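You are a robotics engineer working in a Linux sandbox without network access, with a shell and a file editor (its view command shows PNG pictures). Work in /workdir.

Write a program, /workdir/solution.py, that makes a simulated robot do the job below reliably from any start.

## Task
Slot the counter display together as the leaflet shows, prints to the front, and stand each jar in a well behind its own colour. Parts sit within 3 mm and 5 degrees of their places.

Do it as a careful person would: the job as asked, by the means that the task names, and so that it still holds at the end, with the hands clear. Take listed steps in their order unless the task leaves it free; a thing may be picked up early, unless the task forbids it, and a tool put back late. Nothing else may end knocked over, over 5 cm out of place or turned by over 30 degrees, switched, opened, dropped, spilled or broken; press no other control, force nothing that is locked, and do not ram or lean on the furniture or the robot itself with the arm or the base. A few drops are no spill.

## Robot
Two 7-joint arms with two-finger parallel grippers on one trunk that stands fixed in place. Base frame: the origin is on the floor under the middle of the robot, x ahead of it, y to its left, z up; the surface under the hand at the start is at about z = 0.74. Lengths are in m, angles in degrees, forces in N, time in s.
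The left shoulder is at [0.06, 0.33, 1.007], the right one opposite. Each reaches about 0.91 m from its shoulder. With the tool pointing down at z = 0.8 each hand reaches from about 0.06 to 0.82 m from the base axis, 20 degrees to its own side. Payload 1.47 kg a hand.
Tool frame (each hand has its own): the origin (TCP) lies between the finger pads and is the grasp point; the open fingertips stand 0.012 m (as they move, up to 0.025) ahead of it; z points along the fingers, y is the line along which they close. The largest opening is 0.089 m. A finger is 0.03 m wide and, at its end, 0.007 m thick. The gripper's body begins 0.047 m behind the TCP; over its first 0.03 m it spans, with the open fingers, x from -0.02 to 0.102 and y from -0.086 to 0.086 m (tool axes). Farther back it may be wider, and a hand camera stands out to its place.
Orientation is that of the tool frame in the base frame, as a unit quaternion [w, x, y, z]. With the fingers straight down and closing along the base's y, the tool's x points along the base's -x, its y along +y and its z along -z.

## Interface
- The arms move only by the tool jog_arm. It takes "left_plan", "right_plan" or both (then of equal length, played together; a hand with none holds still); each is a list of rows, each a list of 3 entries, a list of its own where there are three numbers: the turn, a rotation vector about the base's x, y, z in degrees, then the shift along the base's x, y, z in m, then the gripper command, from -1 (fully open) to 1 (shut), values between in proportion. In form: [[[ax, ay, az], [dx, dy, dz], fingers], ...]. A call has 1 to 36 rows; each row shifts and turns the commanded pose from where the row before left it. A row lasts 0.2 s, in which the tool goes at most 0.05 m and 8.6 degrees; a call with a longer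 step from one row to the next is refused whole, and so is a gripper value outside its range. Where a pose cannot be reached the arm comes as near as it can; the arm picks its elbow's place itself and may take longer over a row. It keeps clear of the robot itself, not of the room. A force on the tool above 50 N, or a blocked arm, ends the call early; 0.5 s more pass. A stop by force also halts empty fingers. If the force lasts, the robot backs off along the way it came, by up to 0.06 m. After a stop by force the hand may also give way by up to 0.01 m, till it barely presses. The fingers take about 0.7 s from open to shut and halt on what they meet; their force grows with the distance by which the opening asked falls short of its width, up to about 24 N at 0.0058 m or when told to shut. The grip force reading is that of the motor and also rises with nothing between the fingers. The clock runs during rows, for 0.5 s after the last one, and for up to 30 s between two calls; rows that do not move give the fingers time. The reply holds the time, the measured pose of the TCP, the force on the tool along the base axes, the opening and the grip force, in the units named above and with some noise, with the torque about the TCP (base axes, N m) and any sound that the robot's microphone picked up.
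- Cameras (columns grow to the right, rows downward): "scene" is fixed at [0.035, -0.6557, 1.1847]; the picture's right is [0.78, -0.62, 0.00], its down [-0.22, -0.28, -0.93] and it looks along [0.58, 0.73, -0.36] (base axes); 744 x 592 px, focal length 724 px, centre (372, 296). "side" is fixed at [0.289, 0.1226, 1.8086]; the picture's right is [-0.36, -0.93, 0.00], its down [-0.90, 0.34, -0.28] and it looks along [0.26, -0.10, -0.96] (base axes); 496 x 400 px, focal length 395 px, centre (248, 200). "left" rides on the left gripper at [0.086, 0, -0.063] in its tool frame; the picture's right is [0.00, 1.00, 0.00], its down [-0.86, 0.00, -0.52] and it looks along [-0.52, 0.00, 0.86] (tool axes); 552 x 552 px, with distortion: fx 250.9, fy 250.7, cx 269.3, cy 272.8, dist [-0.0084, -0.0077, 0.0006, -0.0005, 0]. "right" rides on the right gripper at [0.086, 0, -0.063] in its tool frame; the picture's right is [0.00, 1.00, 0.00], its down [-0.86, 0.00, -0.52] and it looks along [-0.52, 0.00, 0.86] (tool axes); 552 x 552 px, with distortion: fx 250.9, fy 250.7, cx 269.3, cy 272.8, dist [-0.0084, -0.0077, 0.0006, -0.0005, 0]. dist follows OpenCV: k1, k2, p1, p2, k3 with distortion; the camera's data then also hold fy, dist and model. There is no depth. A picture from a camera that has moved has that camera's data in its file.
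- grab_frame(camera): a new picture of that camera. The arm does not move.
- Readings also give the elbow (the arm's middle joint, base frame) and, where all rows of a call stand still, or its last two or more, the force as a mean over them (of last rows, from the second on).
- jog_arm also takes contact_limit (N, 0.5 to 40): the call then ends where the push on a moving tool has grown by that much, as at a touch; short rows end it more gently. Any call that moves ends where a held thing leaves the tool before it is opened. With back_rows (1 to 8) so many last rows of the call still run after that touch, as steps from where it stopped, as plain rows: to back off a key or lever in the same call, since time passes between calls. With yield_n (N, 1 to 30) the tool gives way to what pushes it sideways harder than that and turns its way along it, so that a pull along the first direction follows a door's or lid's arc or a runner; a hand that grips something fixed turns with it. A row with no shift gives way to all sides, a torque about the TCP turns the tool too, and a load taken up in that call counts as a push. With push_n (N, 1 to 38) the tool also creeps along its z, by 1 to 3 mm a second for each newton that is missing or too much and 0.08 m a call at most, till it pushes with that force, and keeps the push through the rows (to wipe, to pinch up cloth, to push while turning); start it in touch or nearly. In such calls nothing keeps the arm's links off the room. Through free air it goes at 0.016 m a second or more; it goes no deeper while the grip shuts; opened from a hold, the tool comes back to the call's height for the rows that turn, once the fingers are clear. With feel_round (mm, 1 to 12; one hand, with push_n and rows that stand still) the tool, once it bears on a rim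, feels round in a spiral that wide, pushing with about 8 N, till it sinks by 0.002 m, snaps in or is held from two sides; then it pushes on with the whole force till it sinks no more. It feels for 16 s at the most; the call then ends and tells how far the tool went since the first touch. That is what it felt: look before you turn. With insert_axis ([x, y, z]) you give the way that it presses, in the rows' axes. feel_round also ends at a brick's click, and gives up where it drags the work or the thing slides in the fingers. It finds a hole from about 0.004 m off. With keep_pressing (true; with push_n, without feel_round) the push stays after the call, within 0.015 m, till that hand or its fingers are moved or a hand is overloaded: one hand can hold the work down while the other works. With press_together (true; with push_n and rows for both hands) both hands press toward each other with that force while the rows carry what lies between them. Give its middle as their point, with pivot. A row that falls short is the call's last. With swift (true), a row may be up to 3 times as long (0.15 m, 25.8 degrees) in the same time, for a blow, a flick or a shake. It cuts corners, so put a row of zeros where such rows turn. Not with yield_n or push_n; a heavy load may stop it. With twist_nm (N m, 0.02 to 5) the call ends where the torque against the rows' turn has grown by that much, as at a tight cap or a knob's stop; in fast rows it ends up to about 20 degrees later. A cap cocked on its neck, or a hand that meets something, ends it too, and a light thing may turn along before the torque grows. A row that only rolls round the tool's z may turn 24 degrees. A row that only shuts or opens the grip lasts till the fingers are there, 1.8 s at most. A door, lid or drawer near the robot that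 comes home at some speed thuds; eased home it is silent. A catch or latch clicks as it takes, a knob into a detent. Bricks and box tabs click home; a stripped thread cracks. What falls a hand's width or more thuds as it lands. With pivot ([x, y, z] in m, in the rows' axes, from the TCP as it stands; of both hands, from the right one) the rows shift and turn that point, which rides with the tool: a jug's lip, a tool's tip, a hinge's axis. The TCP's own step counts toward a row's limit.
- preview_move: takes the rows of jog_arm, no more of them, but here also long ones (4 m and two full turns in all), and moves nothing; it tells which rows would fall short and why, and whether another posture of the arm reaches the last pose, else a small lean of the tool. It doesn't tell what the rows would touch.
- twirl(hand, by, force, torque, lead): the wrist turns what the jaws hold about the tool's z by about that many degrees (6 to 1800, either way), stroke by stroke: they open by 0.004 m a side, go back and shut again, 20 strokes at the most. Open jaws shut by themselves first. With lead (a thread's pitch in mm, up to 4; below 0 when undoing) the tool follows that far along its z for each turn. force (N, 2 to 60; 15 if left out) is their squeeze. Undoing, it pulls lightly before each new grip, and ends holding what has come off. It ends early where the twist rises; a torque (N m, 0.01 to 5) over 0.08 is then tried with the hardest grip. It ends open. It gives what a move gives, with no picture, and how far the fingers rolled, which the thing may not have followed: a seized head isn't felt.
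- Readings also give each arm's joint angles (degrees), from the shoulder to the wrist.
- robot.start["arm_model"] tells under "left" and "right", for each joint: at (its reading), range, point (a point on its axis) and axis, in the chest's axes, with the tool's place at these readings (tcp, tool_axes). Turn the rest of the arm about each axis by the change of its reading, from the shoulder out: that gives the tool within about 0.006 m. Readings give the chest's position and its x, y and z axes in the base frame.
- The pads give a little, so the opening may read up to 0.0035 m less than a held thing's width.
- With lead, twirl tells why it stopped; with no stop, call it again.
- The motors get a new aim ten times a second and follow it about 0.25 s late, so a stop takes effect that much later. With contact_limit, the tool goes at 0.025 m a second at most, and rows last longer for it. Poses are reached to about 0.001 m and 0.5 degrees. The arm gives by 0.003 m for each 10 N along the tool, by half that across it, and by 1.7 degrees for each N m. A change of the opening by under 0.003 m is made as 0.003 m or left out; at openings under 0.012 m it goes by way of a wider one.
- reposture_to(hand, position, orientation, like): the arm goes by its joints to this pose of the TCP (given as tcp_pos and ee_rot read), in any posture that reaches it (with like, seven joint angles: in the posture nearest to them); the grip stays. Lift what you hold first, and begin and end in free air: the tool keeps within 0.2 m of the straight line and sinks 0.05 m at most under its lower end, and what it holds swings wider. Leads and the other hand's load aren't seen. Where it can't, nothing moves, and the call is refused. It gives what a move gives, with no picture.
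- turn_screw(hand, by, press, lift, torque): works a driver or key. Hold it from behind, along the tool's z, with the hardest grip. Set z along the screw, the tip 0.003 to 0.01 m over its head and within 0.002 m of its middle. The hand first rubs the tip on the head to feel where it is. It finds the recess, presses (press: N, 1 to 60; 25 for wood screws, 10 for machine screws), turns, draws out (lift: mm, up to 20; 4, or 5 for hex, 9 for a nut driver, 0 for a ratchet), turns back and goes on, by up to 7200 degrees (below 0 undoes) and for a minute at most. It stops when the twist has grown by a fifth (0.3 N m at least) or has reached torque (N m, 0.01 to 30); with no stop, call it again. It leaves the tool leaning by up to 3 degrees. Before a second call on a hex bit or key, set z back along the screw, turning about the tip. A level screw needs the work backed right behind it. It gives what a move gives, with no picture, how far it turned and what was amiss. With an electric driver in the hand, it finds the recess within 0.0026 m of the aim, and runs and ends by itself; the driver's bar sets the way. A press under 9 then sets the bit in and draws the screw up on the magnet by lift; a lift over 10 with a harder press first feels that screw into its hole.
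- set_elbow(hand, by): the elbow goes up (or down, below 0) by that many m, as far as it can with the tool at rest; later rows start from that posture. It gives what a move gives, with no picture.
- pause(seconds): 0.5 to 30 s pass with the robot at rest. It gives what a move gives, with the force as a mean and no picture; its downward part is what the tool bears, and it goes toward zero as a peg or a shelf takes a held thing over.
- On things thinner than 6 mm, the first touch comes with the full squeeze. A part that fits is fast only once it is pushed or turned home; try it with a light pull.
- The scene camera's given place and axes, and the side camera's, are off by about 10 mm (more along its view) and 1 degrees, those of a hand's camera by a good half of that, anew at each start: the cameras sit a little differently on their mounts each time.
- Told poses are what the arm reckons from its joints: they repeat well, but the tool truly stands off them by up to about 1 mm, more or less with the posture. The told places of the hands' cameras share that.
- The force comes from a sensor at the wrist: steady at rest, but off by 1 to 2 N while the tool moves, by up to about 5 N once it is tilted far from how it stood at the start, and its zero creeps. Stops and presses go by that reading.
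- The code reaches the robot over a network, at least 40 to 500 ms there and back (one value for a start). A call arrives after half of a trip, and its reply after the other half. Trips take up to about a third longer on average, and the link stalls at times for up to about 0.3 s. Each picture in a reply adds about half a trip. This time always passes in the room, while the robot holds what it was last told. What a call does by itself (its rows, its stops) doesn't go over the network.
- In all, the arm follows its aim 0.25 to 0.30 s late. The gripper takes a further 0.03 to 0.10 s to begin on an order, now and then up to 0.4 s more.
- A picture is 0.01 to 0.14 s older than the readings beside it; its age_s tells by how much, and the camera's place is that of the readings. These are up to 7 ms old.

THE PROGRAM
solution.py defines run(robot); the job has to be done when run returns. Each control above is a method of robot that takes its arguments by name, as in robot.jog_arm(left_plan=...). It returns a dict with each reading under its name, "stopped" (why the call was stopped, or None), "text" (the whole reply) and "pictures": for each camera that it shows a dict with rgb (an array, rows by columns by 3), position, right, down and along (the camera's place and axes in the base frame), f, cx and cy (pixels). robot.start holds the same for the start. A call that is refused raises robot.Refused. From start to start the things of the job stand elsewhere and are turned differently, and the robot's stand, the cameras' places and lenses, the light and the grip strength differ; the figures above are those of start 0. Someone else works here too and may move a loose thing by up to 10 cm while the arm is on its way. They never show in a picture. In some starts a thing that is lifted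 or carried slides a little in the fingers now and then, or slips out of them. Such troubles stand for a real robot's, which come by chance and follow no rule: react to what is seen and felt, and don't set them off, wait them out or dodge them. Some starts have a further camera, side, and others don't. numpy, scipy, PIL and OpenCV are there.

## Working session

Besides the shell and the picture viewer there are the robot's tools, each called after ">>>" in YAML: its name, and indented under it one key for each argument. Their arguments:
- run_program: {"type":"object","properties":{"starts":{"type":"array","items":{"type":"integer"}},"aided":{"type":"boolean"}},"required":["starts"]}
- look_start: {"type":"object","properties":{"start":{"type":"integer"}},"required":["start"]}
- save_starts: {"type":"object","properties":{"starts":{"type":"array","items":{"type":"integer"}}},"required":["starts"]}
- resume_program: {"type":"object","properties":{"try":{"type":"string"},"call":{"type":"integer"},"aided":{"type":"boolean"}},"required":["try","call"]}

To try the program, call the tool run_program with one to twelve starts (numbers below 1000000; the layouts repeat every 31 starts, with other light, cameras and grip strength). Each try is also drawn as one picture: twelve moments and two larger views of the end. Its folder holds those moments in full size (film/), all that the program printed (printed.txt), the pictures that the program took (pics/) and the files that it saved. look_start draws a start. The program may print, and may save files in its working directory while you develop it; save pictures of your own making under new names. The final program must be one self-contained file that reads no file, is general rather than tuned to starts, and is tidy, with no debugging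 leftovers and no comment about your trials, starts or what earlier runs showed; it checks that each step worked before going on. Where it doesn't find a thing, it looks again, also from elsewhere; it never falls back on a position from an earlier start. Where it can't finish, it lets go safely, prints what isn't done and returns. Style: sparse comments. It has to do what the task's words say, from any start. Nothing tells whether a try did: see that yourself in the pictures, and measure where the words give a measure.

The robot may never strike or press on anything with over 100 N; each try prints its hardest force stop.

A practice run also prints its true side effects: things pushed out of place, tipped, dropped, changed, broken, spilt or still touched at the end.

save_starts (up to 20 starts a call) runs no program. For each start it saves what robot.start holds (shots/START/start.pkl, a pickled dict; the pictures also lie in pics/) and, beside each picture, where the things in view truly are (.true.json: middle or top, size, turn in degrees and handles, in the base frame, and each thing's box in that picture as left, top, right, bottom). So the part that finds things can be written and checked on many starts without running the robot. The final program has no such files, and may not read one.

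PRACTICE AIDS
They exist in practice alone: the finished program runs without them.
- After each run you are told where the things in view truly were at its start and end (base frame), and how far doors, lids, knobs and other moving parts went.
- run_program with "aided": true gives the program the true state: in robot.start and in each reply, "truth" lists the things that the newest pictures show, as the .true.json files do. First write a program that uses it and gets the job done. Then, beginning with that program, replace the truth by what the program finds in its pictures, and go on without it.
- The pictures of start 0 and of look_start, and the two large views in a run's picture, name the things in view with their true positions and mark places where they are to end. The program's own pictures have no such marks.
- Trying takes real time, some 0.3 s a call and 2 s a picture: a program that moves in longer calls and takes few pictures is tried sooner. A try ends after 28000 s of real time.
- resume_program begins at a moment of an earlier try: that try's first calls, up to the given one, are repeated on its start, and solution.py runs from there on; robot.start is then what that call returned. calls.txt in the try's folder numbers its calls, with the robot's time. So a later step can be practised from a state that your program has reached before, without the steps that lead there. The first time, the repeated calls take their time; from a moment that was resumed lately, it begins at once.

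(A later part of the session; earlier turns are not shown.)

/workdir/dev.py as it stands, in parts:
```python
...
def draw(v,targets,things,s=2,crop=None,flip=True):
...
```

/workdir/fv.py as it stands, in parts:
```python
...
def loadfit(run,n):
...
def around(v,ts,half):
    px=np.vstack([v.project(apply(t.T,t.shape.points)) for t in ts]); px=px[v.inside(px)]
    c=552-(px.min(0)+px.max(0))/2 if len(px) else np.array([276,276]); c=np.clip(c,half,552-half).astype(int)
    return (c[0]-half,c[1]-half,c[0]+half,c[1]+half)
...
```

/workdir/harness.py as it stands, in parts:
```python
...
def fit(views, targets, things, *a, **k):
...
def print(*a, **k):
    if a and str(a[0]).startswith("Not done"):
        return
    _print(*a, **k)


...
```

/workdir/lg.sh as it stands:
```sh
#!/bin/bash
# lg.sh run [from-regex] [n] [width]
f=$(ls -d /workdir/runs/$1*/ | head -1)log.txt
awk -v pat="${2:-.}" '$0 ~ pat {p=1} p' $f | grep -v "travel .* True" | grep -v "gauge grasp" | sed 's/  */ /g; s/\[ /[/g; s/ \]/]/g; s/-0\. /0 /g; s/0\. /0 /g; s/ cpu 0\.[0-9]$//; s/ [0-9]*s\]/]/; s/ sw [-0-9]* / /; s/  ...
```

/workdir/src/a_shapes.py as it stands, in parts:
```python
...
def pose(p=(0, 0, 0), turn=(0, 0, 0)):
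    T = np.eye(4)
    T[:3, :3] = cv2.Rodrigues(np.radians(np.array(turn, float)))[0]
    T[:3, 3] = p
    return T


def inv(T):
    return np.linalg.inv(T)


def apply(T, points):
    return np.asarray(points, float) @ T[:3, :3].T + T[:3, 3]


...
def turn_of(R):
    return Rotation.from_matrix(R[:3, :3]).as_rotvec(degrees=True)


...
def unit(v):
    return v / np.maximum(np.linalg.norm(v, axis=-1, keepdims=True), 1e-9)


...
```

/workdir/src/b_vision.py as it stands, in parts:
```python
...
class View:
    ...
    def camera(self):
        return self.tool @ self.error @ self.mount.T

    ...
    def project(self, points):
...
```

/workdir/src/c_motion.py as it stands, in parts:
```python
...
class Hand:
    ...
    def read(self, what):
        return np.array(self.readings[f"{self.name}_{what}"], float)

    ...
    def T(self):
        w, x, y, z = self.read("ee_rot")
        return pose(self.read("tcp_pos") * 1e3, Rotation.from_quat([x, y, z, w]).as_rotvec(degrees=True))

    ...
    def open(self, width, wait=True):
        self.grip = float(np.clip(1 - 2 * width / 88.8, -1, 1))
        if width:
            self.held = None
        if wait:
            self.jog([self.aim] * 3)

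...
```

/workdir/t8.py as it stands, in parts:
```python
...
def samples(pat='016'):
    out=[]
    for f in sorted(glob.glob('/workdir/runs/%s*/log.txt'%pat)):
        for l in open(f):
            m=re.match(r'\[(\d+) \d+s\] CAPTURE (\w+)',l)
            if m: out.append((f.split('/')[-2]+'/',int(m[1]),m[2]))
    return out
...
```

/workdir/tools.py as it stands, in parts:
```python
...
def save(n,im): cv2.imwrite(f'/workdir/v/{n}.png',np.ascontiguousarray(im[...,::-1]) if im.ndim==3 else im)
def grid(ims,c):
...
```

>>> run_program:
  starts: [5,17,0,1,6,15,4,9]
  aided: true

```text
start 5: the program ran to its end; ended at 1036 s after 609 calls; force stops 0; side effects: none; picture: runs/019_start5/film.png
truly, at the start (base frame, m): stepped side board middle [0.723, -0.107, 0.816], turned -90.0 degrees; stepped side board middle [0.723, -0.155, 0.816], turned -90.0 degrees; jar deck middle [0.541, 0.383, 0.756], turned 97.0 degrees; jar deck middle [0.567, 0.065, 0.756], turned -90.0 degrees; low front board middle [0.635, 0.35, 0.771], turned -90.0 degrees; riser board middle [0.746, 0.35, 0.793], turned -90.0 degrees; tall back board middle [0.802, 0.35, 0.831], turned -90.0 degrees; header sign middle [0.69, 0.35, 0.794], turned -90.0 degrees; pine bath salts jar middle [0.773, -0.227, 0.777], turned -149.0 degrees; lemon bath salts jar middle [0.64, -0.3, 0.777], turned -77.0 degrees; rose bath salts jar middle [0.57, -0.14, 0.777], turned -100.0 degrees; lake bath salts jar middle [0.772, -0.305, 0.777], turned 175.0 degrees; pine bath salts jar middle [0.64, -0.22, 0.777], turned -96.0 degrees; lemon bath salts jar middle [0.71, -0.3, 0.777], turned -69.0 degrees; rose bath salts jar middle [0.71, -0.22, 0.777], turned -92.0 degrees;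 lake bath salts jar middle [0.57, -0.26, 0.777], turned -115.0 degrees
truly, at the end (base frame, m): stepped side board middle [0.721, 0.175, 0.822], turned -90.0 degrees; stepped side board middle [0.721, -0.045, 0.822], turned -90.0 degrees; jar deck middle [0.756, 0.065, 0.851], turned 90.0 degrees; jar deck middle [0.683, 0.065, 0.806], turned -90.0 degrees; low front board middle [0.65, 0.065, 0.791], turned -90.0 degrees; riser board middle [0.723, 0.065, 0.813], turned -90.0 degrees; tall back board middle [0.788, 0.066, 0.851], turned -90.0 degrees; header sign middle [0.786, 0.066, 0.952], turned -90.0 degrees; pine bath salts jar middle [0.773, -0.227, 0.777], turned -149.0 degrees; lemon bath salts jar middle [0.64, -0.3, 0.777], turned -77.0 degrees; rose bath salts jar middle [0.57, -0.14, 0.777], turned -100.0 degrees; lake bath salts jar middle [0.772, -0.305, 0.777], turned 175.0 degrees; pine bath salts jar middle [0.64, -0.22, 0.777], turned -96.0 degrees; lemon bath salts jar middle [0.71, -0.3, 0.777], turned -69.0 degrees; rose bath salts jar middle [0.732, -0.198, 0.777], turned -92.0 degrees; lake bath salts jar middle [0.57, -0.26, 0.777], turned -115.0 degrees
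relay3; R340:idnsr; Trouble with the header: it is not to be seen.
Trouble with the header: it is not to be seen.
done 7 real 1102

start 17: the program ran to its end; ended at 1029 s after 647 calls; force stops 0; side effects: none; picture: runs/019_start17/film.png
truly, at the start (base frame, m): stepped side board middle [0.723, -0.207, 0.816], turned -90.0 degrees; stepped side board middle [0.723, -0.255, 0.816], turned -90.0 degrees; jar deck middle [0.567, 0.25, 0.756], turned -90.0 degrees; jar deck middle [0.567, -0.035, 0.756], turned -90.0 degrees; low front board middle [0.635, 0.25, 0.771], turned -90.0 degrees; riser board middle [0.746, 0.25, 0.793], turned -90.0 degrees; tall back board middle [0.802, 0.25, 0.831], turned -90.0 degrees; header sign middle [0.69, 0.25, 0.794], turned -90.0 degrees; pine bath salts jar middle [0.78, -0.32, 0.777], turned -104.0 degrees; lemon bath salts jar middle [0.64, -0.4, 0.777], turned -77.0 degrees; rose bath salts jar middle [0.57, -0.24, 0.777], turned -100.0 degrees; lake bath salts jar middle [0.78, -0.4, 0.777], turned -73.0 degrees; pine bath salts jar middle [0.63, -0.334, 0.777], turned -23.0 degrees; lemon bath salts jar middle [0.71, -0.4, 0.777], turned -69.0 degrees; rose bath salts jar middle [0.71, -0.32, 0.777], turned -92.0 degrees; lake bath salts jar middle [0.57, -0.36, 0.777], turned -115.0 degrees
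truly, at the end (base frame, m): stepped side board middle [0.72, 0.075, 0.822], turned -90.0 degrees; stepped side board middle [0.72, -0.145, 0.822], turned -90.0 degrees; jar deck middle [0.755, -0.036, 0.851], turned -90.0 degrees; jar deck middle [0.681, -0.036, 0.806], turned 90.0 degrees; low front board middle [0.649, -0.035, 0.791], turned -90.0 degrees; riser board middle [0.722, -0.035, 0.813], turned -90.0 degrees; tall back board middle [0.788, -0.035, 0.851], turned -90.0 degrees; header sign middle [0.788, -0.035, 0.951], turned -90.0 degrees; pine bath salts jar middle [0.78, -0.32, 0.777], turned -104.0 degrees; lemon bath salts jar middle [0.64, -0.4, 0.777], turned -77.0 degrees; rose bath salts jar middle [0.57, -0.24, 0.777], turned -100.0 degrees; lake bath salts jar middle [0.78, -0.4, 0.777], turned -73.0 degrees; pine bath salts jar middle [0.63, -0.334, 0.777], turned -23.0 degrees; lemon bath salts jar middle [0.71, -0.4, 0.777], turned -69.0 degrees; rose bath salts jar middle [0.71, -0.32, 0.777], turned -92.0 degrees; lake bath salts jar middle [0.57, -0.36, 0.777], turned -115.0 degrees
R378:idnsr; Trouble with the header: it is not to be seen.
Trouble with the header: it is not to be seen.
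done 7 real 1155

start 0: the program ran to its end; ended at 3349 s after 1536 calls; force stops 0; side effects: none; picture: runs/019_start0/film.png
truly, at the start (base frame, m): stepped side board middle [0.623, -0.107, 0.816], turned -90.0 degrees; stepped side board middle [0.623, -0.155, 0.816], turned -90.0 degrees; jar deck middle [0.467, 0.35, 0.756], turned -90.0 degrees; jar deck middle [0.467, 0.065, 0.756], turned -90.0 degrees; low front board middle [0.535, 0.35, 0.771], turned -90.0 degrees; riser board middle [0.646, 0.35, 0.793], turned -90.0 degrees; tall back board middle [0.702, 0.35, 0.831], turned -90.0 degrees; header sign middle [0.59, 0.35, 0.794], turned -90.0 degrees; pine bath salts jar middle [0.69, -0.229, 0.777], turned -142.0 degrees; lemon bath salts jar middle [0.54, -0.3, 0.777], turned -77.0 degrees; rose bath salts jar middle [0.47, -0.14, 0.777], turned -100.0 degrees; lake bath salts jar middle [0.68, -0.3, 0.777], turned -73.0 degrees; pine bath salts jar middle [0.554, -0.235, 0.777], turned -119.0 degrees; lemon bath salts jar middle [0.61, -0.3, 0.777], turned -69.0 degrees; rose bath salts jar middle [0.61, -0.22, 0.777], turned -92.0 degrees; lake bath salts jar middle [0.47, -0.26, 0.777], turned -115.0 degrees
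truly, at the end (base frame, m): stepped side board middle [0.621, 0.176, 0.822], turned -90.0 degrees; stepped side board middle [0.622, -0.044, 0.822], turned -90.0 degrees; jar deck middle [0.655, 0.066, 0.851], turned -90.0 degrees; jar deck middle [0.582, 0.067, 0.806], turned -90.0 degrees; low front board middle [0.55, 0.066, 0.791], turned -90.0 degrees; riser board middle [0.623, 0.066, 0.814], turned -90.0 degrees; tall back board middle [0.689, 0.066, 0.851], turned -90.0 degrees; header sign middle [0.689, 0.066, 0.951], turned -90.0 degrees; pine bath salts jar middle [0.655, 0.144, 0.876], turned -97.0 degrees; lemon bath salts jar middle [0.654, 0.091, 0.876], turned 26.0 degrees; rose bath salts jar middle [0.582, 0.041, 0.831], turned -92.0 degrees; lake bath salts jar middle [0.656, -0.013, 0.876], turned -52.0 degrees; pine bath salts jar middle [0.58, 0.146, 0.831], turned -55.0 degrees; lemon bath salts jar middle [0.591, 0.11, 0.832], turned -90.0 degrees; rose bath salts jar middle [0.655, 0.039, 0.876], turned -62.0 degrees; lake bath salts jar middle [0.582, -0.011, 0.831], turned -99.0 degrees
R100:tlhwsoiw; relay2; R179:trhwsoiw; relay2; R466:trhwsoiw; relay2; R609:idngi; R676:icnbg; R739:idnsr; Trouble with the lemon jar in the upper deck: it does not sit right.
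R754:tlhwsoiw; relay2; R865:tlhwsoiw; R904:tlhwsoiw; R942:tlhwsoiw; R983:trhwsoiw; R1048:tlhwsoiw; Trouble with the lemon jar in the upper deck: the left hand was stopped on its way.
R1124:tlhwsoiw; R1165:iinsith; R1207:tlhwsoiw; Trouble with the lemon jar in the lower deck: no grip fits.
Trouble with the lemon jar in the lower deck: no grip fits.
done 14 real 3098

start 1: the program ran to its end; ended at 1352 s after 720 calls; force stops 0; side effects: none; picture: runs/019_start1/film.png
truly, at the start (base frame, m): stepped side board middle [0.623, -0.107, 0.816], turned -90.0 degrees; stepped side board middle [0.623, -0.155, 0.816], turned -90.0 degrees; jar deck middle [0.467, 0.35, 0.756], turned -90.0 degrees; jar deck middle [0.467, 0.065, 0.756], turned -90.0 degrees; low front board middle [0.535, 0.35, 0.771], turned -90.0 degrees; riser board middle [0.646, 0.35, 0.793], turned -90.0 degrees; tall back board middle [0.702, 0.35, 0.831], turned -90.0 degrees; header sign middle [0.59, 0.35, 0.794], turned -90.0 degrees; pine bath salts jar middle [0.68, -0.22, 0.777], turned -104.0 degrees; lemon bath salts jar middle [0.54, -0.3, 0.777], turned -77.0 degrees; rose bath salts jar middle [0.458, -0.166, 0.777], turned -102.0 degrees; lake bath salts jar middle [0.682, -0.315, 0.777], turned 73.0 degrees; pine bath salts jar middle [0.54, -0.22, 0.777], turned -96.0 degrees; lemon bath salts jar middle [0.61, -0.3, 0.777], turned -69.0 degrees; rose bath salts jar middle [0.61, -0.22, 0.777], turned -92.0 degrees; lake bath salts jar middle [0.47, -0.26, 0.777], turned -115.0 degrees
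truly, at the end (base frame, m): stepped side board middle [0.62, 0.175, 0.822], turned -90.0 degrees; stepped side board middle [0.621, -0.045, 0.822], turned -90.0 degrees; jar deck middle [0.655, 0.065, 0.851], turned -90.0 degrees; jar deck middle [0.582, 0.065, 0.806], turned -90.0 degrees; low front board middle [0.549, 0.065, 0.791], turned -90.0 degrees; riser board middle [0.622, 0.065, 0.813], turned -90.0 degrees; tall back board middle [0.688, 0.065, 0.851], turned -90.0 degrees; header sign middle [0.688, 0.065, 0.951], turned -90.0 degrees; pine bath salts jar middle [0.581, 0.143, 0.831], turned -92.0 degrees; lemon bath salts jar middle [0.582, 0.091, 0.831], turned -10.0 degrees; rose bath salts jar middle [0.655, 0.039, 0.876], turned -92.0 degrees; lake bath salts jar middle [0.656, -0.013, 0.876], turned 95.0 degrees; pine bath salts jar middle [0.653, 0.144, 0.876], turned -36.0 degrees; lemon bath salts jar middle [0.656, 0.091, 0.876], turned -9.0 degrees; rose bath salts jar middle [0.582, 0.04, 0.831], turned -79.0 degrees; lake bath salts jar middle [0.582, -0.013, 0.831], turned -99.0 degrees
R168:trhwsoiw; R260:tlhwsoiw; R551:trhwsoiw; done 16 real 1381

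start 6: the program ran to its end; ended at 1637 s after 860 calls; force stops 0; side effects: none; picture: runs/019_start6/film.png
truly, at the start (base frame, m): stepped side board middle [0.673, -0.107, 0.816], turned -90.0 degrees; stepped side board middle [0.673, -0.155, 0.816], turned -90.0 degrees; jar deck middle [0.517, 0.35, 0.756], turned -90.0 degrees; jar deck middle [0.517, 0.065, 0.756], turned -90.0 degrees; low front board middle [0.585, 0.35, 0.771], turned -90.0 degrees; riser board middle [0.696, 0.35, 0.793], turned -90.0 degrees; tall back board middle [0.752, 0.35, 0.831], turned -90.0 degrees; header sign middle [0.64, 0.35, 0.794], turned -90.0 degrees; pine bath salts jar middle [0.726, -0.201, 0.777], turned -105.0 degrees; lemon bath salts jar middle [0.59, -0.3, 0.777], turned -77.0 degrees; rose bath salts jar middle [0.52, -0.14, 0.777], turned -100.0 degrees; lake bath salts jar middle [0.73, -0.3, 0.777], turned -73.0 degrees; pine bath salts jar middle [0.59, -0.22, 0.777], turned -96.0 degrees; lemon bath salts jar middle [0.66, -0.3, 0.777], turned -69.0 degrees; rose bath salts jar middle [0.66, -0.22, 0.777], turned -92.0 degrees; lake bath salts jar middle [0.52, -0.26, 0.777], turned -115.0 degrees
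truly, at the end (base frame, m): stepped side board middle [0.671, 0.175, 0.822], turned -90.0 degrees; stepped side board middle [0.67, -0.045, 0.822], turned -90.0 degrees; jar deck middle [0.706, 0.066, 0.851], turned -90.0 degrees; jar deck middle [0.632, 0.066, 0.806], turned -90.0 degrees; low front board middle [0.599, 0.065, 0.791], turned -90.0 degrees; riser board middle [0.672, 0.065, 0.813], turned -90.0 degrees; tall back board middle [0.738, 0.065, 0.851], turned -90.0 degrees; header sign middle [0.738, 0.066, 0.951], turned -90.0 degrees; pine bath salts jar middle [0.634, 0.145, 0.831], turned -75.0 degrees; lemon bath salts jar middle [0.706, 0.092, 0.876], turned -1.0 degrees; rose bath salts jar middle [0.706, 0.04, 0.876], turned -85.0 degrees; lake bath salts jar middle [0.706, -0.011, 0.876], turned -37.0 degrees; pine bath salts jar middle [0.707, 0.143, 0.876], turned 167.0 degrees; lemon bath salts jar middle [0.632, 0.093, 0.831], turned -35.0 degrees; rose bath salts jar middle [0.632, 0.041, 0.831], turned -49.0 degrees; lake bath salts jar middle [0.632, -0.012, 0.831], turned -99.0 degrees
R180:tlhwsoiw; R300:tlhwsoiw; relay2; R387:tlhwsoiw; relay2; R465:trhwsoiw; relay2; R500:trhwsoiw; relay2; R697:trhwsoiw; relay2; R774:idnl; done 16 real 1577

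start 15: the program ran to its end; ended at 1927 s after 1027 calls; force stops 0; side effects: display pine on the floor; picture: runs/019_start15/film.png
truly, at the start (base frame, m): stepped side board middle [0.573, -0.157, 0.816], turned -90.0 degrees; stepped side board middle [0.573, -0.205, 0.816], turned -90.0 degrees; jar deck middle [0.417, 0.3, 0.756], turned -90.0 degrees; jar deck middle [0.417, 0.015, 0.756], turned -90.0 degrees; low front board middle [0.485, 0.3, 0.771], turned -90.0 degrees; riser board middle [0.596, 0.3, 0.793], turned -90.0 degrees; tall back board middle [0.652, 0.3, 0.831], turned -90.0 degrees; header sign middle [0.54, 0.3, 0.794], turned -90.0 degrees; pine bath salts jar middle [0.63, -0.27, 0.777], turned -104.0 degrees; lemon bath salts jar middle [0.489, -0.334, 0.777], turned -15.0 degrees; rose bath salts jar middle [0.411, -0.183, 0.777], turned -16.0 degrees; lake bath salts jar middle [0.63, -0.35, 0.777], turned -73.0 degrees; pine bath salts jar middle [0.49, -0.27, 0.777], turned -96.0 degrees; lemon bath salts jar middle [0.549, -0.328, 0.777], turned -69.0 degrees; rose bath salts jar middle [0.56, -0.27, 0.777], turned -92.0 degrees; lake bath salts jar middle [0.404, -0.297, 0.777], turned -133.0 degrees
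truly, at the end (base frame, m): stepped side board middle [0.571, 0.125, 0.822], turned -90.0 degrees; stepped side board middle [0.571, -0.095, 0.822], turned -90.0 degrees; jar deck middle [0.605, 0.014, 0.851], turned -90.0 degrees; jar deck middle [0.532, 0.015, 0.806], turned -90.0 degrees; low front board middle [0.499, 0.015, 0.791], turned -90.0 degrees; riser board middle [0.572, 0.015, 0.813], turned -90.0 degrees; tall back board middle [0.639, 0.015, 0.851], turned -90.0 degrees; header sign middle [0.639, 0.015, 0.951], turned -90.0 degrees; pine bath salts jar middle [0.604, 0.093, 0.876], turned -19.0 degrees; lemon bath salts jar middle [0.606, 0.041, 0.876], turned 17.0 degrees; rose bath salts jar middle [0.606, -0.012, 0.876], turned 14.0 degrees; lake bath salts jar middle [0.533, -0.063, 0.831], turned -3.0 degrees; pine bath salts jar middle [0.208, -0.168, 0.018], turned -27.0 degrees; lemon bath salts jar middle [0.531, 0.041, 0.831], turned -145.0 degrees; rose bath salts jar middle [0.533, -0.011, 0.831], turned -62.0 degrees; lake bath salts jar middle [0.606, -0.063, 0.876], turned -109.0 degrees
R336:trhwsoiw; R386:tlhfnwo; R386:tlhfnwo; R436:trhwsoiw; R535:trhwsoiw; Trouble with the pine jar in the lower deck: it is not to be seen.
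R840:trhwsoiw; R874:tinwtip; R918:tinwtip; relay2; Trouble with the pine jar in the lower deck: it is not to be seen.
done 15 real 1784

start 4: the program ran to its end; ended at 1888 s after 871 calls; force stops 0; side effects: none; picture: runs/019_start4/film.png
truly, at the start (base frame, m): stepped side board middle [0.673, -0.207, 0.816], turned -90.0 degrees; stepped side board middle [0.673, -0.255, 0.816], turned -90.0 degrees; jar deck middle [0.517, 0.25, 0.756], turned -90.0 degrees; jar deck middle [0.517, -0.035, 0.756], turned -90.0 degrees; low front board middle [0.585, 0.25, 0.771], turned -90.0 degrees; riser board middle [0.696, 0.25, 0.793], turned -90.0 degrees; tall back board middle [0.752, 0.25, 0.831], turned -90.0 degrees; header sign middle [0.64, 0.25, 0.794], turned -90.0 degrees; pine bath salts jar middle [0.73, -0.32, 0.777], turned -104.0 degrees; lemon bath salts jar middle [0.59, -0.4, 0.777], turned -77.0 degrees; rose bath salts jar middle [0.52, -0.24, 0.777], turned -100.0 degrees; lake bath salts jar middle [0.73, -0.4, 0.777], turned -73.0 degrees; pine bath salts jar middle [0.59, -0.32, 0.777], turned -96.0 degrees; lemon bath salts jar middle [0.66, -0.4, 0.777], turned -69.0 degrees; rose bath salts jar middle [0.66, -0.32, 0.777], turned -92.0 degrees; lake bath salts jar middle [0.52, -0.36, 0.777], turned -115.0 degrees
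truly, at the end (base frame, m): stepped side board middle [0.671, 0.075, 0.822], turned -90.0 degrees; stepped side board middle [0.671, -0.145, 0.822], turned -90.0 degrees; jar deck middle [0.706, -0.035, 0.851], turned -90.0 degrees; jar deck middle [0.632, -0.034, 0.806], turned -90.0 degrees; low front board middle [0.6, -0.035, 0.791], turned -90.0 degrees; riser board middle [0.673, -0.035, 0.813], turned -90.0 degrees; tall back board middle [0.739, -0.035, 0.851], turned -90.0 degrees; header sign middle [0.739, -0.035, 0.951], turned -90.0 degrees; pine bath salts jar middle [0.707, 0.044, 0.876], turned -67.0 degrees; lemon bath salts jar middle [0.632, -0.009, 0.831], turned -127.0 degrees; rose bath salts jar middle [0.706, -0.06, 0.876], turned -7.0 degrees; lake bath salts jar middle [0.632, -0.112, 0.831], turned -34.0 degrees; pine bath salts jar middle [0.634, 0.044, 0.831], turned -74.0 degrees; lemon bath salts jar middle [0.706, -0.008, 0.876], turned -29.0 degrees; rose bath salts jar middle [0.633, -0.06, 0.831], turned -80.0 degrees; lake bath salts jar middle [0.706, -0.113, 0.876], turned -99.0 degrees
R350:trhwsoiw; relay2; R423:tinwti; relay2; R480:icnbg; relay2; R510:icnbg; relay2; R543:icnbg; Trouble with the rose jar in the upper deck: it could not be gripped.
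R554:trhwsoiw; relay2; R693:trhwsoiw; R747:icnbg; R815:trhwsoiw; done 16 real 1746

start 9: the program ran to its end; ended at 1326 s after 736 calls; force stops 0; side effects: none; picture: runs/019_start9/film.png
truly, at the start (base frame, m): stepped side board middle [0.673, -0.157, 0.816], turned -90.0 degrees; stepped side board middle [0.673, -0.205, 0.816], turned -90.0 degrees; jar deck middle [0.517, 0.3, 0.756], turned -90.0 degrees; jar deck middle [0.517, 0.015, 0.756], turned -90.0 degrees; low front board middle [0.585, 0.3, 0.771], turned -90.0 degrees; riser board middle [0.696, 0.3, 0.793], turned -90.0 degrees; tall back board middle [0.752, 0.3, 0.831], turned -90.0 degrees; header sign middle [0.64, 0.3, 0.794], turned -90.0 degrees; pine bath salts jar middle [0.738, -0.251, 0.777], turned -127.0 degrees; lemon bath salts jar middle [0.59, -0.35, 0.777], turned -77.0 degrees; rose bath salts jar middle [0.52, -0.19, 0.777], turned -100.0 degrees; lake bath salts jar middle [0.743, -0.34, 0.777], turned -40.0 degrees; pine bath salts jar middle [0.59, -0.27, 0.777], turned -96.0 degrees; lemon bath salts jar middle [0.66, -0.35, 0.777], turned -69.0 degrees; rose bath salts jar middle [0.66, -0.27, 0.777], turned -92.0 degrees; lake bath salts jar middle [0.52, -0.31, 0.777], turned -115.0 degrees
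truly, at the end (base frame, m): stepped side board middle [0.67, 0.125, 0.822], turned -90.0 degrees; stepped side board middle [0.671, -0.095, 0.822], turned -90.0 degrees; jar deck middle [0.706, 0.015, 0.851], turned 90.0 degrees; jar deck middle [0.633, 0.015, 0.806], turned 90.0 degrees; low front board middle [0.599, 0.015, 0.791], turned -90.0 degrees; riser board middle [0.672, 0.015, 0.813], turned -90.0 degrees; tall back board middle [0.739, 0.015, 0.851], turned -90.0 degrees; header sign middle [0.739, 0.015, 0.951], turned -90.0 degrees; pine bath salts jar middle [0.707, 0.094, 0.876], turned 117.0 degrees; lemon bath salts jar middle [0.633, 0.041, 0.831], turned -88.0 degrees; rose bath salts jar middle [0.706, -0.011, 0.876], turned 106.0 degrees; lake bath salts jar middle [0.632, -0.062, 0.831], turned -33.0 degrees; pine bath salts jar middle [0.634, 0.094, 0.831], turned -26.0 degrees; lemon bath salts jar middle [0.708, 0.042, 0.876], turned -99.0 degrees; rose bath salts jar middle [0.633, -0.011, 0.831], turned -78.0 degrees; lake bath salts jar middle [0.707, -0.063, 0.876], turned -34.0 degrees
R166:tlhwsoiw; relay2; R386:trhwsoiw; relay2; R501:trhwsoiw; R625:trhwsoiw; done 16 real 1423
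```

```bash
cd /workdir && cat > ev.sh <<'EOF'
#!/bin/bash
# ev.sh run [from-call] [to-call] [width] : key events
f=$(ls -d /workdir/runs/$1*/ | head -1)log.txt
awk -v a=${2:-0} -v b=${3:-99999} '/^\[/{n=substr($1,2)+0} n>=a && n<=b' $f | grep -E "STEP|\] plan|^      |RECOVER|FALLEN|left the tool|REFUSED|preview:|travel .* False|Error" | sed 's/  */ /g; s/\[ /[/g; s/ \]/]/g; s/-0\. /0 /g; s/0\. /0 /g; s/ cpu [0-9.]*$//; s/ [0-9]*s\]/]/; s/ sw [-0-9]* / /; s/\.0,/,/g; s/\.0\]/]/g; s/ \[[0-9, ]*\]$//; s/ real [0-9]*//' | uniq | cut -c1-${4:-170}
EOF
chmod +x ev.sh; ./lg.sh 019_start17 "STEP 7" 60 | tail -32
```

```text
[376] misfit 4.8 0.9 3.6 [0.8 0.9 3.1 0 -5.4 0.] at [788.8 -34.4 908.9 -0.1 -5. -0.]
[378] fit [377, 378] header 0.52/217 [2.8 -0.6 -1.4 0.5 -0.5 0.9]
[378] fit [377, 378] header 0.52/217 [2.8 -0.6 -1.4 0.5 -0.5 0.9]
[378] misfit 5.5 0.5 2.6 [4.4 0.4 1.7 0.4 -5.6 0.9] at [791.8 -35. 907.7 0.3 -5.4 0.9]
[378] RECOVER Trouble('it does not sit right')
[378] plan thing [791.8 -35. 907.7 0.3 -5.4 0.9]
 left c18.6 w5 tip [0 63. 55.1] z [0 -1. -0.3] y [1. 0 0.] take w36 [0 0 0.] put h1.6 [0 -5.5 0.]
[380] jog r n17 [370.1 -409.6 1090.2] F [-0.7 -0.4 0.4] w12.5 J7 -122 
[382] jog l n24 [779. 49.9 1036.8] F [0.3 0.1 -0.4] w12.7 J7 76 
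[383] jog l n2 [779.1 50 1036.6] F [0.2 0 -0.1] w36.0 J7 76 
[384] fit [384] header 0.15/26 [-0.1 2.9 -3. 0 0.5 0.1]
[386] jog l n19 [370.3 409.3 1089.8] F [0 -0.6 -0.2] w12.7 J7 81 
[388] jog r n21 [672.1 9.9 990.5] F [-0.5 -0.6 0.7] w12.5 J7 107 
[389] jog r n1 [673.2 9.9 987.9] F [-0.6 -0.6 0.9] w12.5 J7 107 
[392] jog r n2 [636.6 -28.4 976.] F [-0.4 -0.4 0.9] w12.5 J7 111 
[395] jog r n3 [636.1 44.8 986.8] F [-0.8 -0.5 1.] w12.5 J7 112 
[398] jog r n3 [710.6 49. 1000.3] F [-0.3 -0.5 1.1] w12.5 J7 98 
[401] jog r n14 [724.5 -91.6 1007.1] F [-0.6 -0.5 1.] w12.5 J7 171 
[404] jog r n17 [369.9 -409. 1090.2] F [-0.3 -0.1 0.8] w12.5 J7 133 
[405] rep r n0 [370.2 -409.9 1089.7] F [-0.4 -0.6 0.9] w12.5 J7 -69 
[407] jog r n17 [679.8 -23.2 997.8] F [-0.1 -0.6 0.9] w12.5 J7 -62 
[408] FALLEN header NONE true [([788.0, -35.0, 951.0], 0)] [390, 393, 396, 399, 402, 408] cpu 1.4
[410] jog r n21 [621.3 11.4 985.4] F [-0.4 -0.6 0.5] w12.5 J7 102 
[411] jog r n1 [620.3 9.3 988.] F [-0.4 -0.6 1.] w12.5 J7 102 
[414] jog r n2 [583.1 -29. 976.1] F [-0.6 -0.8 1.2] w12.5 J7 105 
[417] jog r n3 [584.2 44.5 987.9] F [0.1 -0.5 1.] w12.5 J7 107 
[420] jog r n3 [656.7 49.3 1000.] F [-0.4 -0.5 1.] w12.5 J7 98 
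[423] jog r n14 [672.3 -93.5 1004.9] F [-0.7 -0.4 1.1] w12.5 J7 154 
[426] jog r n15 [370.4 -411.2 1088.9] F [-0.5 -0.5 0.8] w12.5 J7 158 
[427] rep r n0 [370.3 -409.6 1090.3] F [-0.4 -0.3 0.8] w12.5 J7 -111 
[429] jog r n18 [663.4 10 1005.] F [-0.2 -0.2 0.7] w12.5 J7 -106 
[430] FALLEN header NONE true [([788.0, -35.0, 951.0], 0)] [412, 415, 418, 421, 424, 430] cpu 1.6
```

```bash
cd /workdir && ./ev.sh 019_start0 440 1250 150
```

```text
[453] STEP 9 lemon jar in the upper deck
[453] plan thing [609.7 -299.1 748.8 0 0.1 -0.]
 right c6.2 w36 tip [2.1 0 44.9] z [0.3 0 -1.] y [0 1. 0.] take w58 [0 0 -45.] put h4.5 [0 0 8.]
[466] jog r n18 [613.5 -266. 897.6] F [0 0.3 0.3] w0.0 J7 -116 INJECTED: the held thing left the tool
[466] RECOVER Trouble('the right hand was stopped on its way')
[492] FALLEN lemon [635.6 -263.8 767.9] tilt 90 true [([540, -300, 777], 0), ([636, -264, 767], 90)]
[492] plan thing [618.2 -286.4 768.1 -49.9 77.1 30.5]
 right c4.7 w36 tip [9.5 0 -11.5] z [1. 0 0.] y [0 1. 0.] take w58 [0 0 15.] meet [549.9 -109.4 866.8 -45.7 45.7 81.3]
 left c3.7 w36 tip [2.1 0 44.9] z [0.3 0 -1.] y [0 1. 0.] take w58 [0 0 0.] put h4.5 [0 0 8.]
[520] FALLEN lemon [578.4 -270.6 777.9] tilt 5 true [([580, -270, 777], 0), ([636, -264, 767], 90)]
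[520] plan thing [575.9 -272. 749.6 -2.5 5.2 7.1]
 right c10.0 w36 tip [2.1 0 44.9] z [0.3 0 -1.] y [0 -1. -0.] take w58 [0 0 105.] put h4.5 [0 0 8.]
[609] RECOVER Trouble('it does not go in')
[641] FALLEN lemon [575.9 -269.4 778.8] tilt 5 true [([578, -270, 777], 0), ([636, -264, 767], 90)]
[641] plan thing [573.4 -270.2 750.4 -1.4 5. 3.9]
 left c12.3 w36 tip [4.1 0 44.9] z [0.5 0 -0.9] y [0 1. 0.] take w48 [0 0 -45.] put h3.0 [0 0 16.]
[676] FALLEN lemon [575.9 -269.8 778.6] tilt 5 true [([578, -270, 777], 0), ([636, -264, 767], 90)]
[676] RECOVER Trouble('it could not be gripped')
[676] plan thing [573.5 -271. 750.3 -2.1 4.9 6.1]
 right c13.7 w36 tip [2.1 0 44.9] z [0.3 0 -1.] y [0 -1. -0.] take w58 [0 0 105.] put h3.0 [0 0 16.]
[739] RECOVER Trouble('it does not sit right')
[739] STEP 9 rose jar in the upper deck
[739] plan thing [469.8 -138.9 748.8 -0.2 0.3 -0.]
 left c4.9 w36 tip [2.1 0 44.9] z [0.3 0 -1.] y [0 1. 0.] take w58 [0 0 0.] put h4.5 [0 0 16.]
[754] jog l n14 [638.2 -108. 945.] F [-1.2 -0.5 0.8] w0.0 J7 -115 stopped in row 14 (left hand): the held thing left the tool; the commanded pose is n
[754] RECOVER Trouble('the left hand was stopped on its way')
[778] FALLEN rose [621.2 -107.6 778.4] tilt 3 true [([622, -108, 777], 0), ([610, -220, 777], 0)]
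[778] plan thing [609.3 -218.6 749. -0.2 0.2 -0.]
 right c6.2 w36 tip [2.1 0 44.9] z [0.3 0 -1.] y [0 1. 0.] take w58 [0 0 -15.] put h4.5 [0 0 16.]
[805] STEP 10 lake jar in the upper deck
[805] plan thing [679.3 -299.1 748.8 0 0.1 -0.]
 right c5.2 w36 tip [0 0 44.9] z [0 0 -1.] y [0 1. 0.] take w58 [0 0 -15.] put h4.5 [0 0 8.]
[833] STEP 11 lemon jar in the upper deck
[833] plan thing [618.2 -286.4 767.7 -49.9 77. 30.5]
 right c5.1 w36 tip [9.5 0 20.5] z [1. 0 0.] y [0 1. 0.] take w58 [0 0 15.] meet [542.2 -29.4 856.2 -31. 49.1 78.1]
 left c4.8 w36 tip [2.1 0 44.9] z [0.3 0 -1.] y [0 1. 0.] take w58 [0 0 -60.] put h4.9 [0 0 0.]
[865] RECOVER Trouble('the left hand was stopped on its way')
[866] travel left False
[867] travel left False
[894] FALLEN lemon [656.8 88.9 932.9] tilt 0 true [([657, 91, 876], 0), ([657, 89, 933], 0)]
[894] plan thing [656.8 89.1 904.4 0.4 0 -1.5]
 left c9.6 w36 tip [2.1 0 44.9] z [0.3 0 -1.] y [0 -1. -0.] take w58 [0 0 0.] put h5.3 [0 0 -8.]
[904] RECOVER Trouble('the left hand was stopped on its way')
[907] travel left False
[908] travel left False
[932] FALLEN lemon [651.6 90.9 933.8] tilt 0 true [([657, 91, 876], 0), ([652, 91, 933], 0)]
[932] plan thing [651.7 91. 905.3 0.2 -0.2 -0.6]
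 left c13.4 w36 tip [2.1 0 44.9] z [0.3 0 -1.] y [0 -1. -0.] take w58 [0 0 0.] put h5.3 [0 0 -8.]
[942] RECOVER Trouble('the left hand was stopped on its way')
[970] FALLEN lemon [655.9 88. 932.6] tilt 0 true [([657, 91, 876], 0), ([656, 88, 933], 0)]
[970] plan thing [655.8 87.9 904.1 -0.3 0.2 0.9]
 right c14.3 w36 tip [2.1 0 44.9] z [0.3 0 -1.] y [0 1. 0.] take w58 [0 0 0.] put h5.3 [0 0 0.]
[983] RECOVER Trouble('the right hand was stopped on its way')
[1014] FALLEN lemon NONE true [([657, 91, 876], 0), ([656, 89, 933], 0)]
[1038] FALLEN lemon [655.1 89.2 933.1] tilt 0 true [([657, 91, 876], 0), ([656, 89, 933], 0)]
[1038] plan thing [655.1 89. 904.6 -0.4 0.1 1.3]
 left c16.0 w36 tip [2.1 0 44.9] z [0.3 0 -1.] y [0 1. 0.] take w58 [0 0 0.] put h5.3 [0 0 -8.]
[1048] RECOVER Trouble('the left hand was stopped on its way')
[1080] FALLEN lemon [654.7 88.9 932.9] tilt 0 true [([657, 91, 876], 0), ([655, 89, 933], 0)]
[1080] STEP 11 pine jar in the lower deck
[1080] plan thing [553.9 -234.4 748.9 -0.2 0 -0.]
 right c3.9 w36 tip [2.1 0 34.9] z [0.3 0 -1.] y [0 1. 0.] take w58 [0 0 -60.] put h0.0 [0 0 8.]
[1094] travel left False
[1109] STEP 12 lemon jar in the lower deck
[1109] plan thing [654.7 88.8 904.4 -0.2 -0.1 0.6]
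 left c5.2 w36 tip [0 0 44.9] z [0 0 -1.] y [0 1. 0.] take w58 [0 0 0.] put h4.5 [0 0 0.]
[1124] jog l n11 [595.1 91.5 985.9] F [-0.3 -0.2 0.1] w0.0 J7 -150 stopped in row 5 (left hand): the held thing left the tool; the commanded pose is n
[1124] RECOVER Trouble('the left hand was stopped on its way')
[1149] FALLEN lemon [592.6 101.4 831.7] tilt 89 true [([657, 91, 876], 0), ([592, 101, 832], 90)]
[1149] plan thing [653.4 91.7 849. 0.5 -2. 15.6]
 left c13.2 w36 tip [0 0 44.9] z [0 0 -1.] y [0 1. 0.] take w48 [0 0 -15.] put h4.5 [0 0 0.]
[1165] RECOVER Trouble('it is not seen in the hand')
[1168] travel left False
[1169] travel left False
[1170] travel left False
[1197] FALLEN lemon [583.2 -26.5 833.1] tilt 87 true [([583, -27, 832], 90), ([592, 106, 832], 90)]
[1197] plan thing [611.4 -22.6 832. 120 5.7 -124.1]
 left c14.4 w36 tip [2.1 0 44.9] z [0.3 0 -1.] y [0 -1. -0.] take w58 [0 0 0.] put h6.3 [0 0 0.]
[1207] RECOVER Trouble('the left hand was stopped on its way')
[1235] FALLEN lemon NONE true [([654, 92, 876], 0), ([591, 110, 832], 90)]
```

```bash
cd /workdir && cat fv.py; cat > t16.py <<'EOF'
from fv import *
run,n=sys.argv[1],int(sys.argv[2])
views,things,(t,)=loadfit(run,n)
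ims=[draw(v,[t],things,4,around(v,[t],36)) for v in views]
T0=t.T
t.T=pose((*apply(T0,(0,0,28))[:2],749)); print(fit(views,{t:(5,5,.3,.1,.1,0)},things,(4,3,2,1.5))[t],t.T[:3,3])
ims+=[draw(v,[t],things,4,around(v,[t],36)) for v in views]
print(fit(views,{t:(5,5,5,5,5,0)},things,(4,3,2,1.5))[t],t.T[:3,3],turn_of(t.T))
t.T=T0; print(fit(views,{t:None},things,(1.5,))[t])
save('g',grid([cv2.resize(i,(200,200)) for i in ims],6))
EOF
python3 t16.py 019_start0/ 520
```

```text
from dev import *
import sys
def loadfit(run,n):
    d='/workdir/runs/'+run if run.endswith('/') else glob.glob('/workdir/runs/%s*'%run)[0]; r=pickle.load(open(f'{d}/fit{n}.pkl','rb')); views=[]
    for w in r['views']:
        m=Mount(); m.T=w['mount']
        pic=dict(rgb=np.zeros((552,552,3),np.uint8),f=w['f'][0],fy=w['f'][1],cx=w['centre'][0]+.5,cy=w['centre'][1]+.5,dist=w['dist'])
        v=View(pic,w['tool'],m,w['hands']); v.error=w['error']; v.id=w['id']; v.truth=w['truth']
        v.rgb=cv2.imread(f"{d}/v{w['id']}.png")[...,::-1].astype(np.float32); views.append(v)
    things=[];targets=[]
    for k,c,T,p,tg in r['things']:
        t=Thing(k,T,c); t.placed=p; things.append(t)
        if tg: targets.append(t)
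    return views,things,targets
def around(v,ts,half):
    px=np.vstack([v.project(apply(t.T,t.shape.points)) for t in ts]); px=px[v.inside(px)]
    c=552-(px.min(0)+px.max(0))/2 if len(px) else np.array([276,276]); c=np.clip(c,half,552-half).astype(int)
    return (c[0]-half,c[1]-half,c[0]+half,c[1]+half)
if __name__=='__main__':
    run=sys.argv[1]; half=int(sys.argv[2]); ims=[]
    for n in sys.argv[3:]:
        views,things,targets=loadfit(run,n)
        focus=[t for t in targets if not t.placed and t.kind!='base'] or targets
        s=max(1,round(260/half))
        ims+=[draw(v,targets,things,s,around(v,focus,half)) for v in views[:4]]
    save('f',grid(ims,2))
(np.float64(0.7461139896373057), 579) [ 580.14 -269.57  748.8 ]
(np.float64(0.7668393782383419), 579) [ 576.01 -271.93  749.6 ] [-2.7   4.81 -0.  ]
(np.float64(0.7672413793103449), 580)
```

View /workdir/v/g.png

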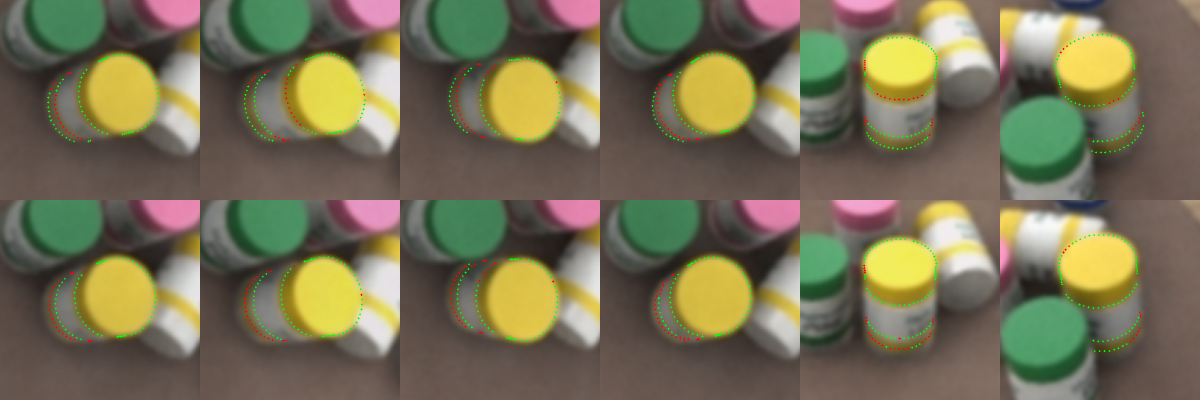

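```bash
cd /workdir && cat > t17.py <<'EOF'
from fv import *
import re
# unwrap placed jars seen in settle fits
run=sys.argv[1]; ims=[]
L=open(glob.glob('runs/'+run+'*/log.txt')[0]).read().split('\n')
ns=[int(re.match(r'\[(\d+)',L[i-1])[1]) for i,l in enumerate(L) if 'STEP' in l and 'jar' in l][1:7]
for n in ns:
    while not os.path.exists(f'runs/{run}/fit{n}.pkl'): n-=1
    views,things,ts=loadfit(run+'/',n); t=[t for t in ts if t.kind=='jar'][0]
    v=max(views,key=lambda v:np.hypot(*unit(v.camera[:3,3]-t.T[:3,3])[:2]))
    e=apply(inv(t.T),v.camera[:3,3]); b=np.arctan2(e[1],e[0]); s=5
    a=b+np.linspace(-1.3,1.3,180); z=np.arange(62,-2,-1/s)
    P=np.stack(np.broadcast_arrays(17.7*np.cos(a)[None],17.7*np.sin(a)[None],z[:,None]),-1)
    m=v.project(apply(t.T,P)).astype(np.float32); im=np.clip(cv2.remap(v.rgb,m[...,0],m[...,1],cv2.INTER_CUBIC),0,255).astype(np.uint8)
    for h in range(0,61,5): y=int((62-h)*s); cv2.line(im,(0,y),(14,y),(255,0,0),1); cv2.putText(im,str(h),(14,y+3),0,.33,(255,0,0))
    ims.append(im); print(n,t.colour,e.round(),turn_of(t.T).round(1))
save('g',np.hstack(ims))
EOF
sed -i '1a import os' t17.py; python3 t17.py 019_start9
```

```text
457 pine [-195.  -55.  142.] [ 0.  -0.3  0.4]
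489 lemon [-199.    3.  153.] [ 0.3 -1.9 16. ]
554 rose [-133.    1.   35.] [ 0.2 -0.7  7.7]
583 lake [-199.   26.  150.] [ 0.  -1.1  7.8]
612 pine [-201.   27.  146.] [ 0.3 -0.1  8. ]
673 lemon [-200.  -29.  146.] [ 0.2  0.  -8. ]
```

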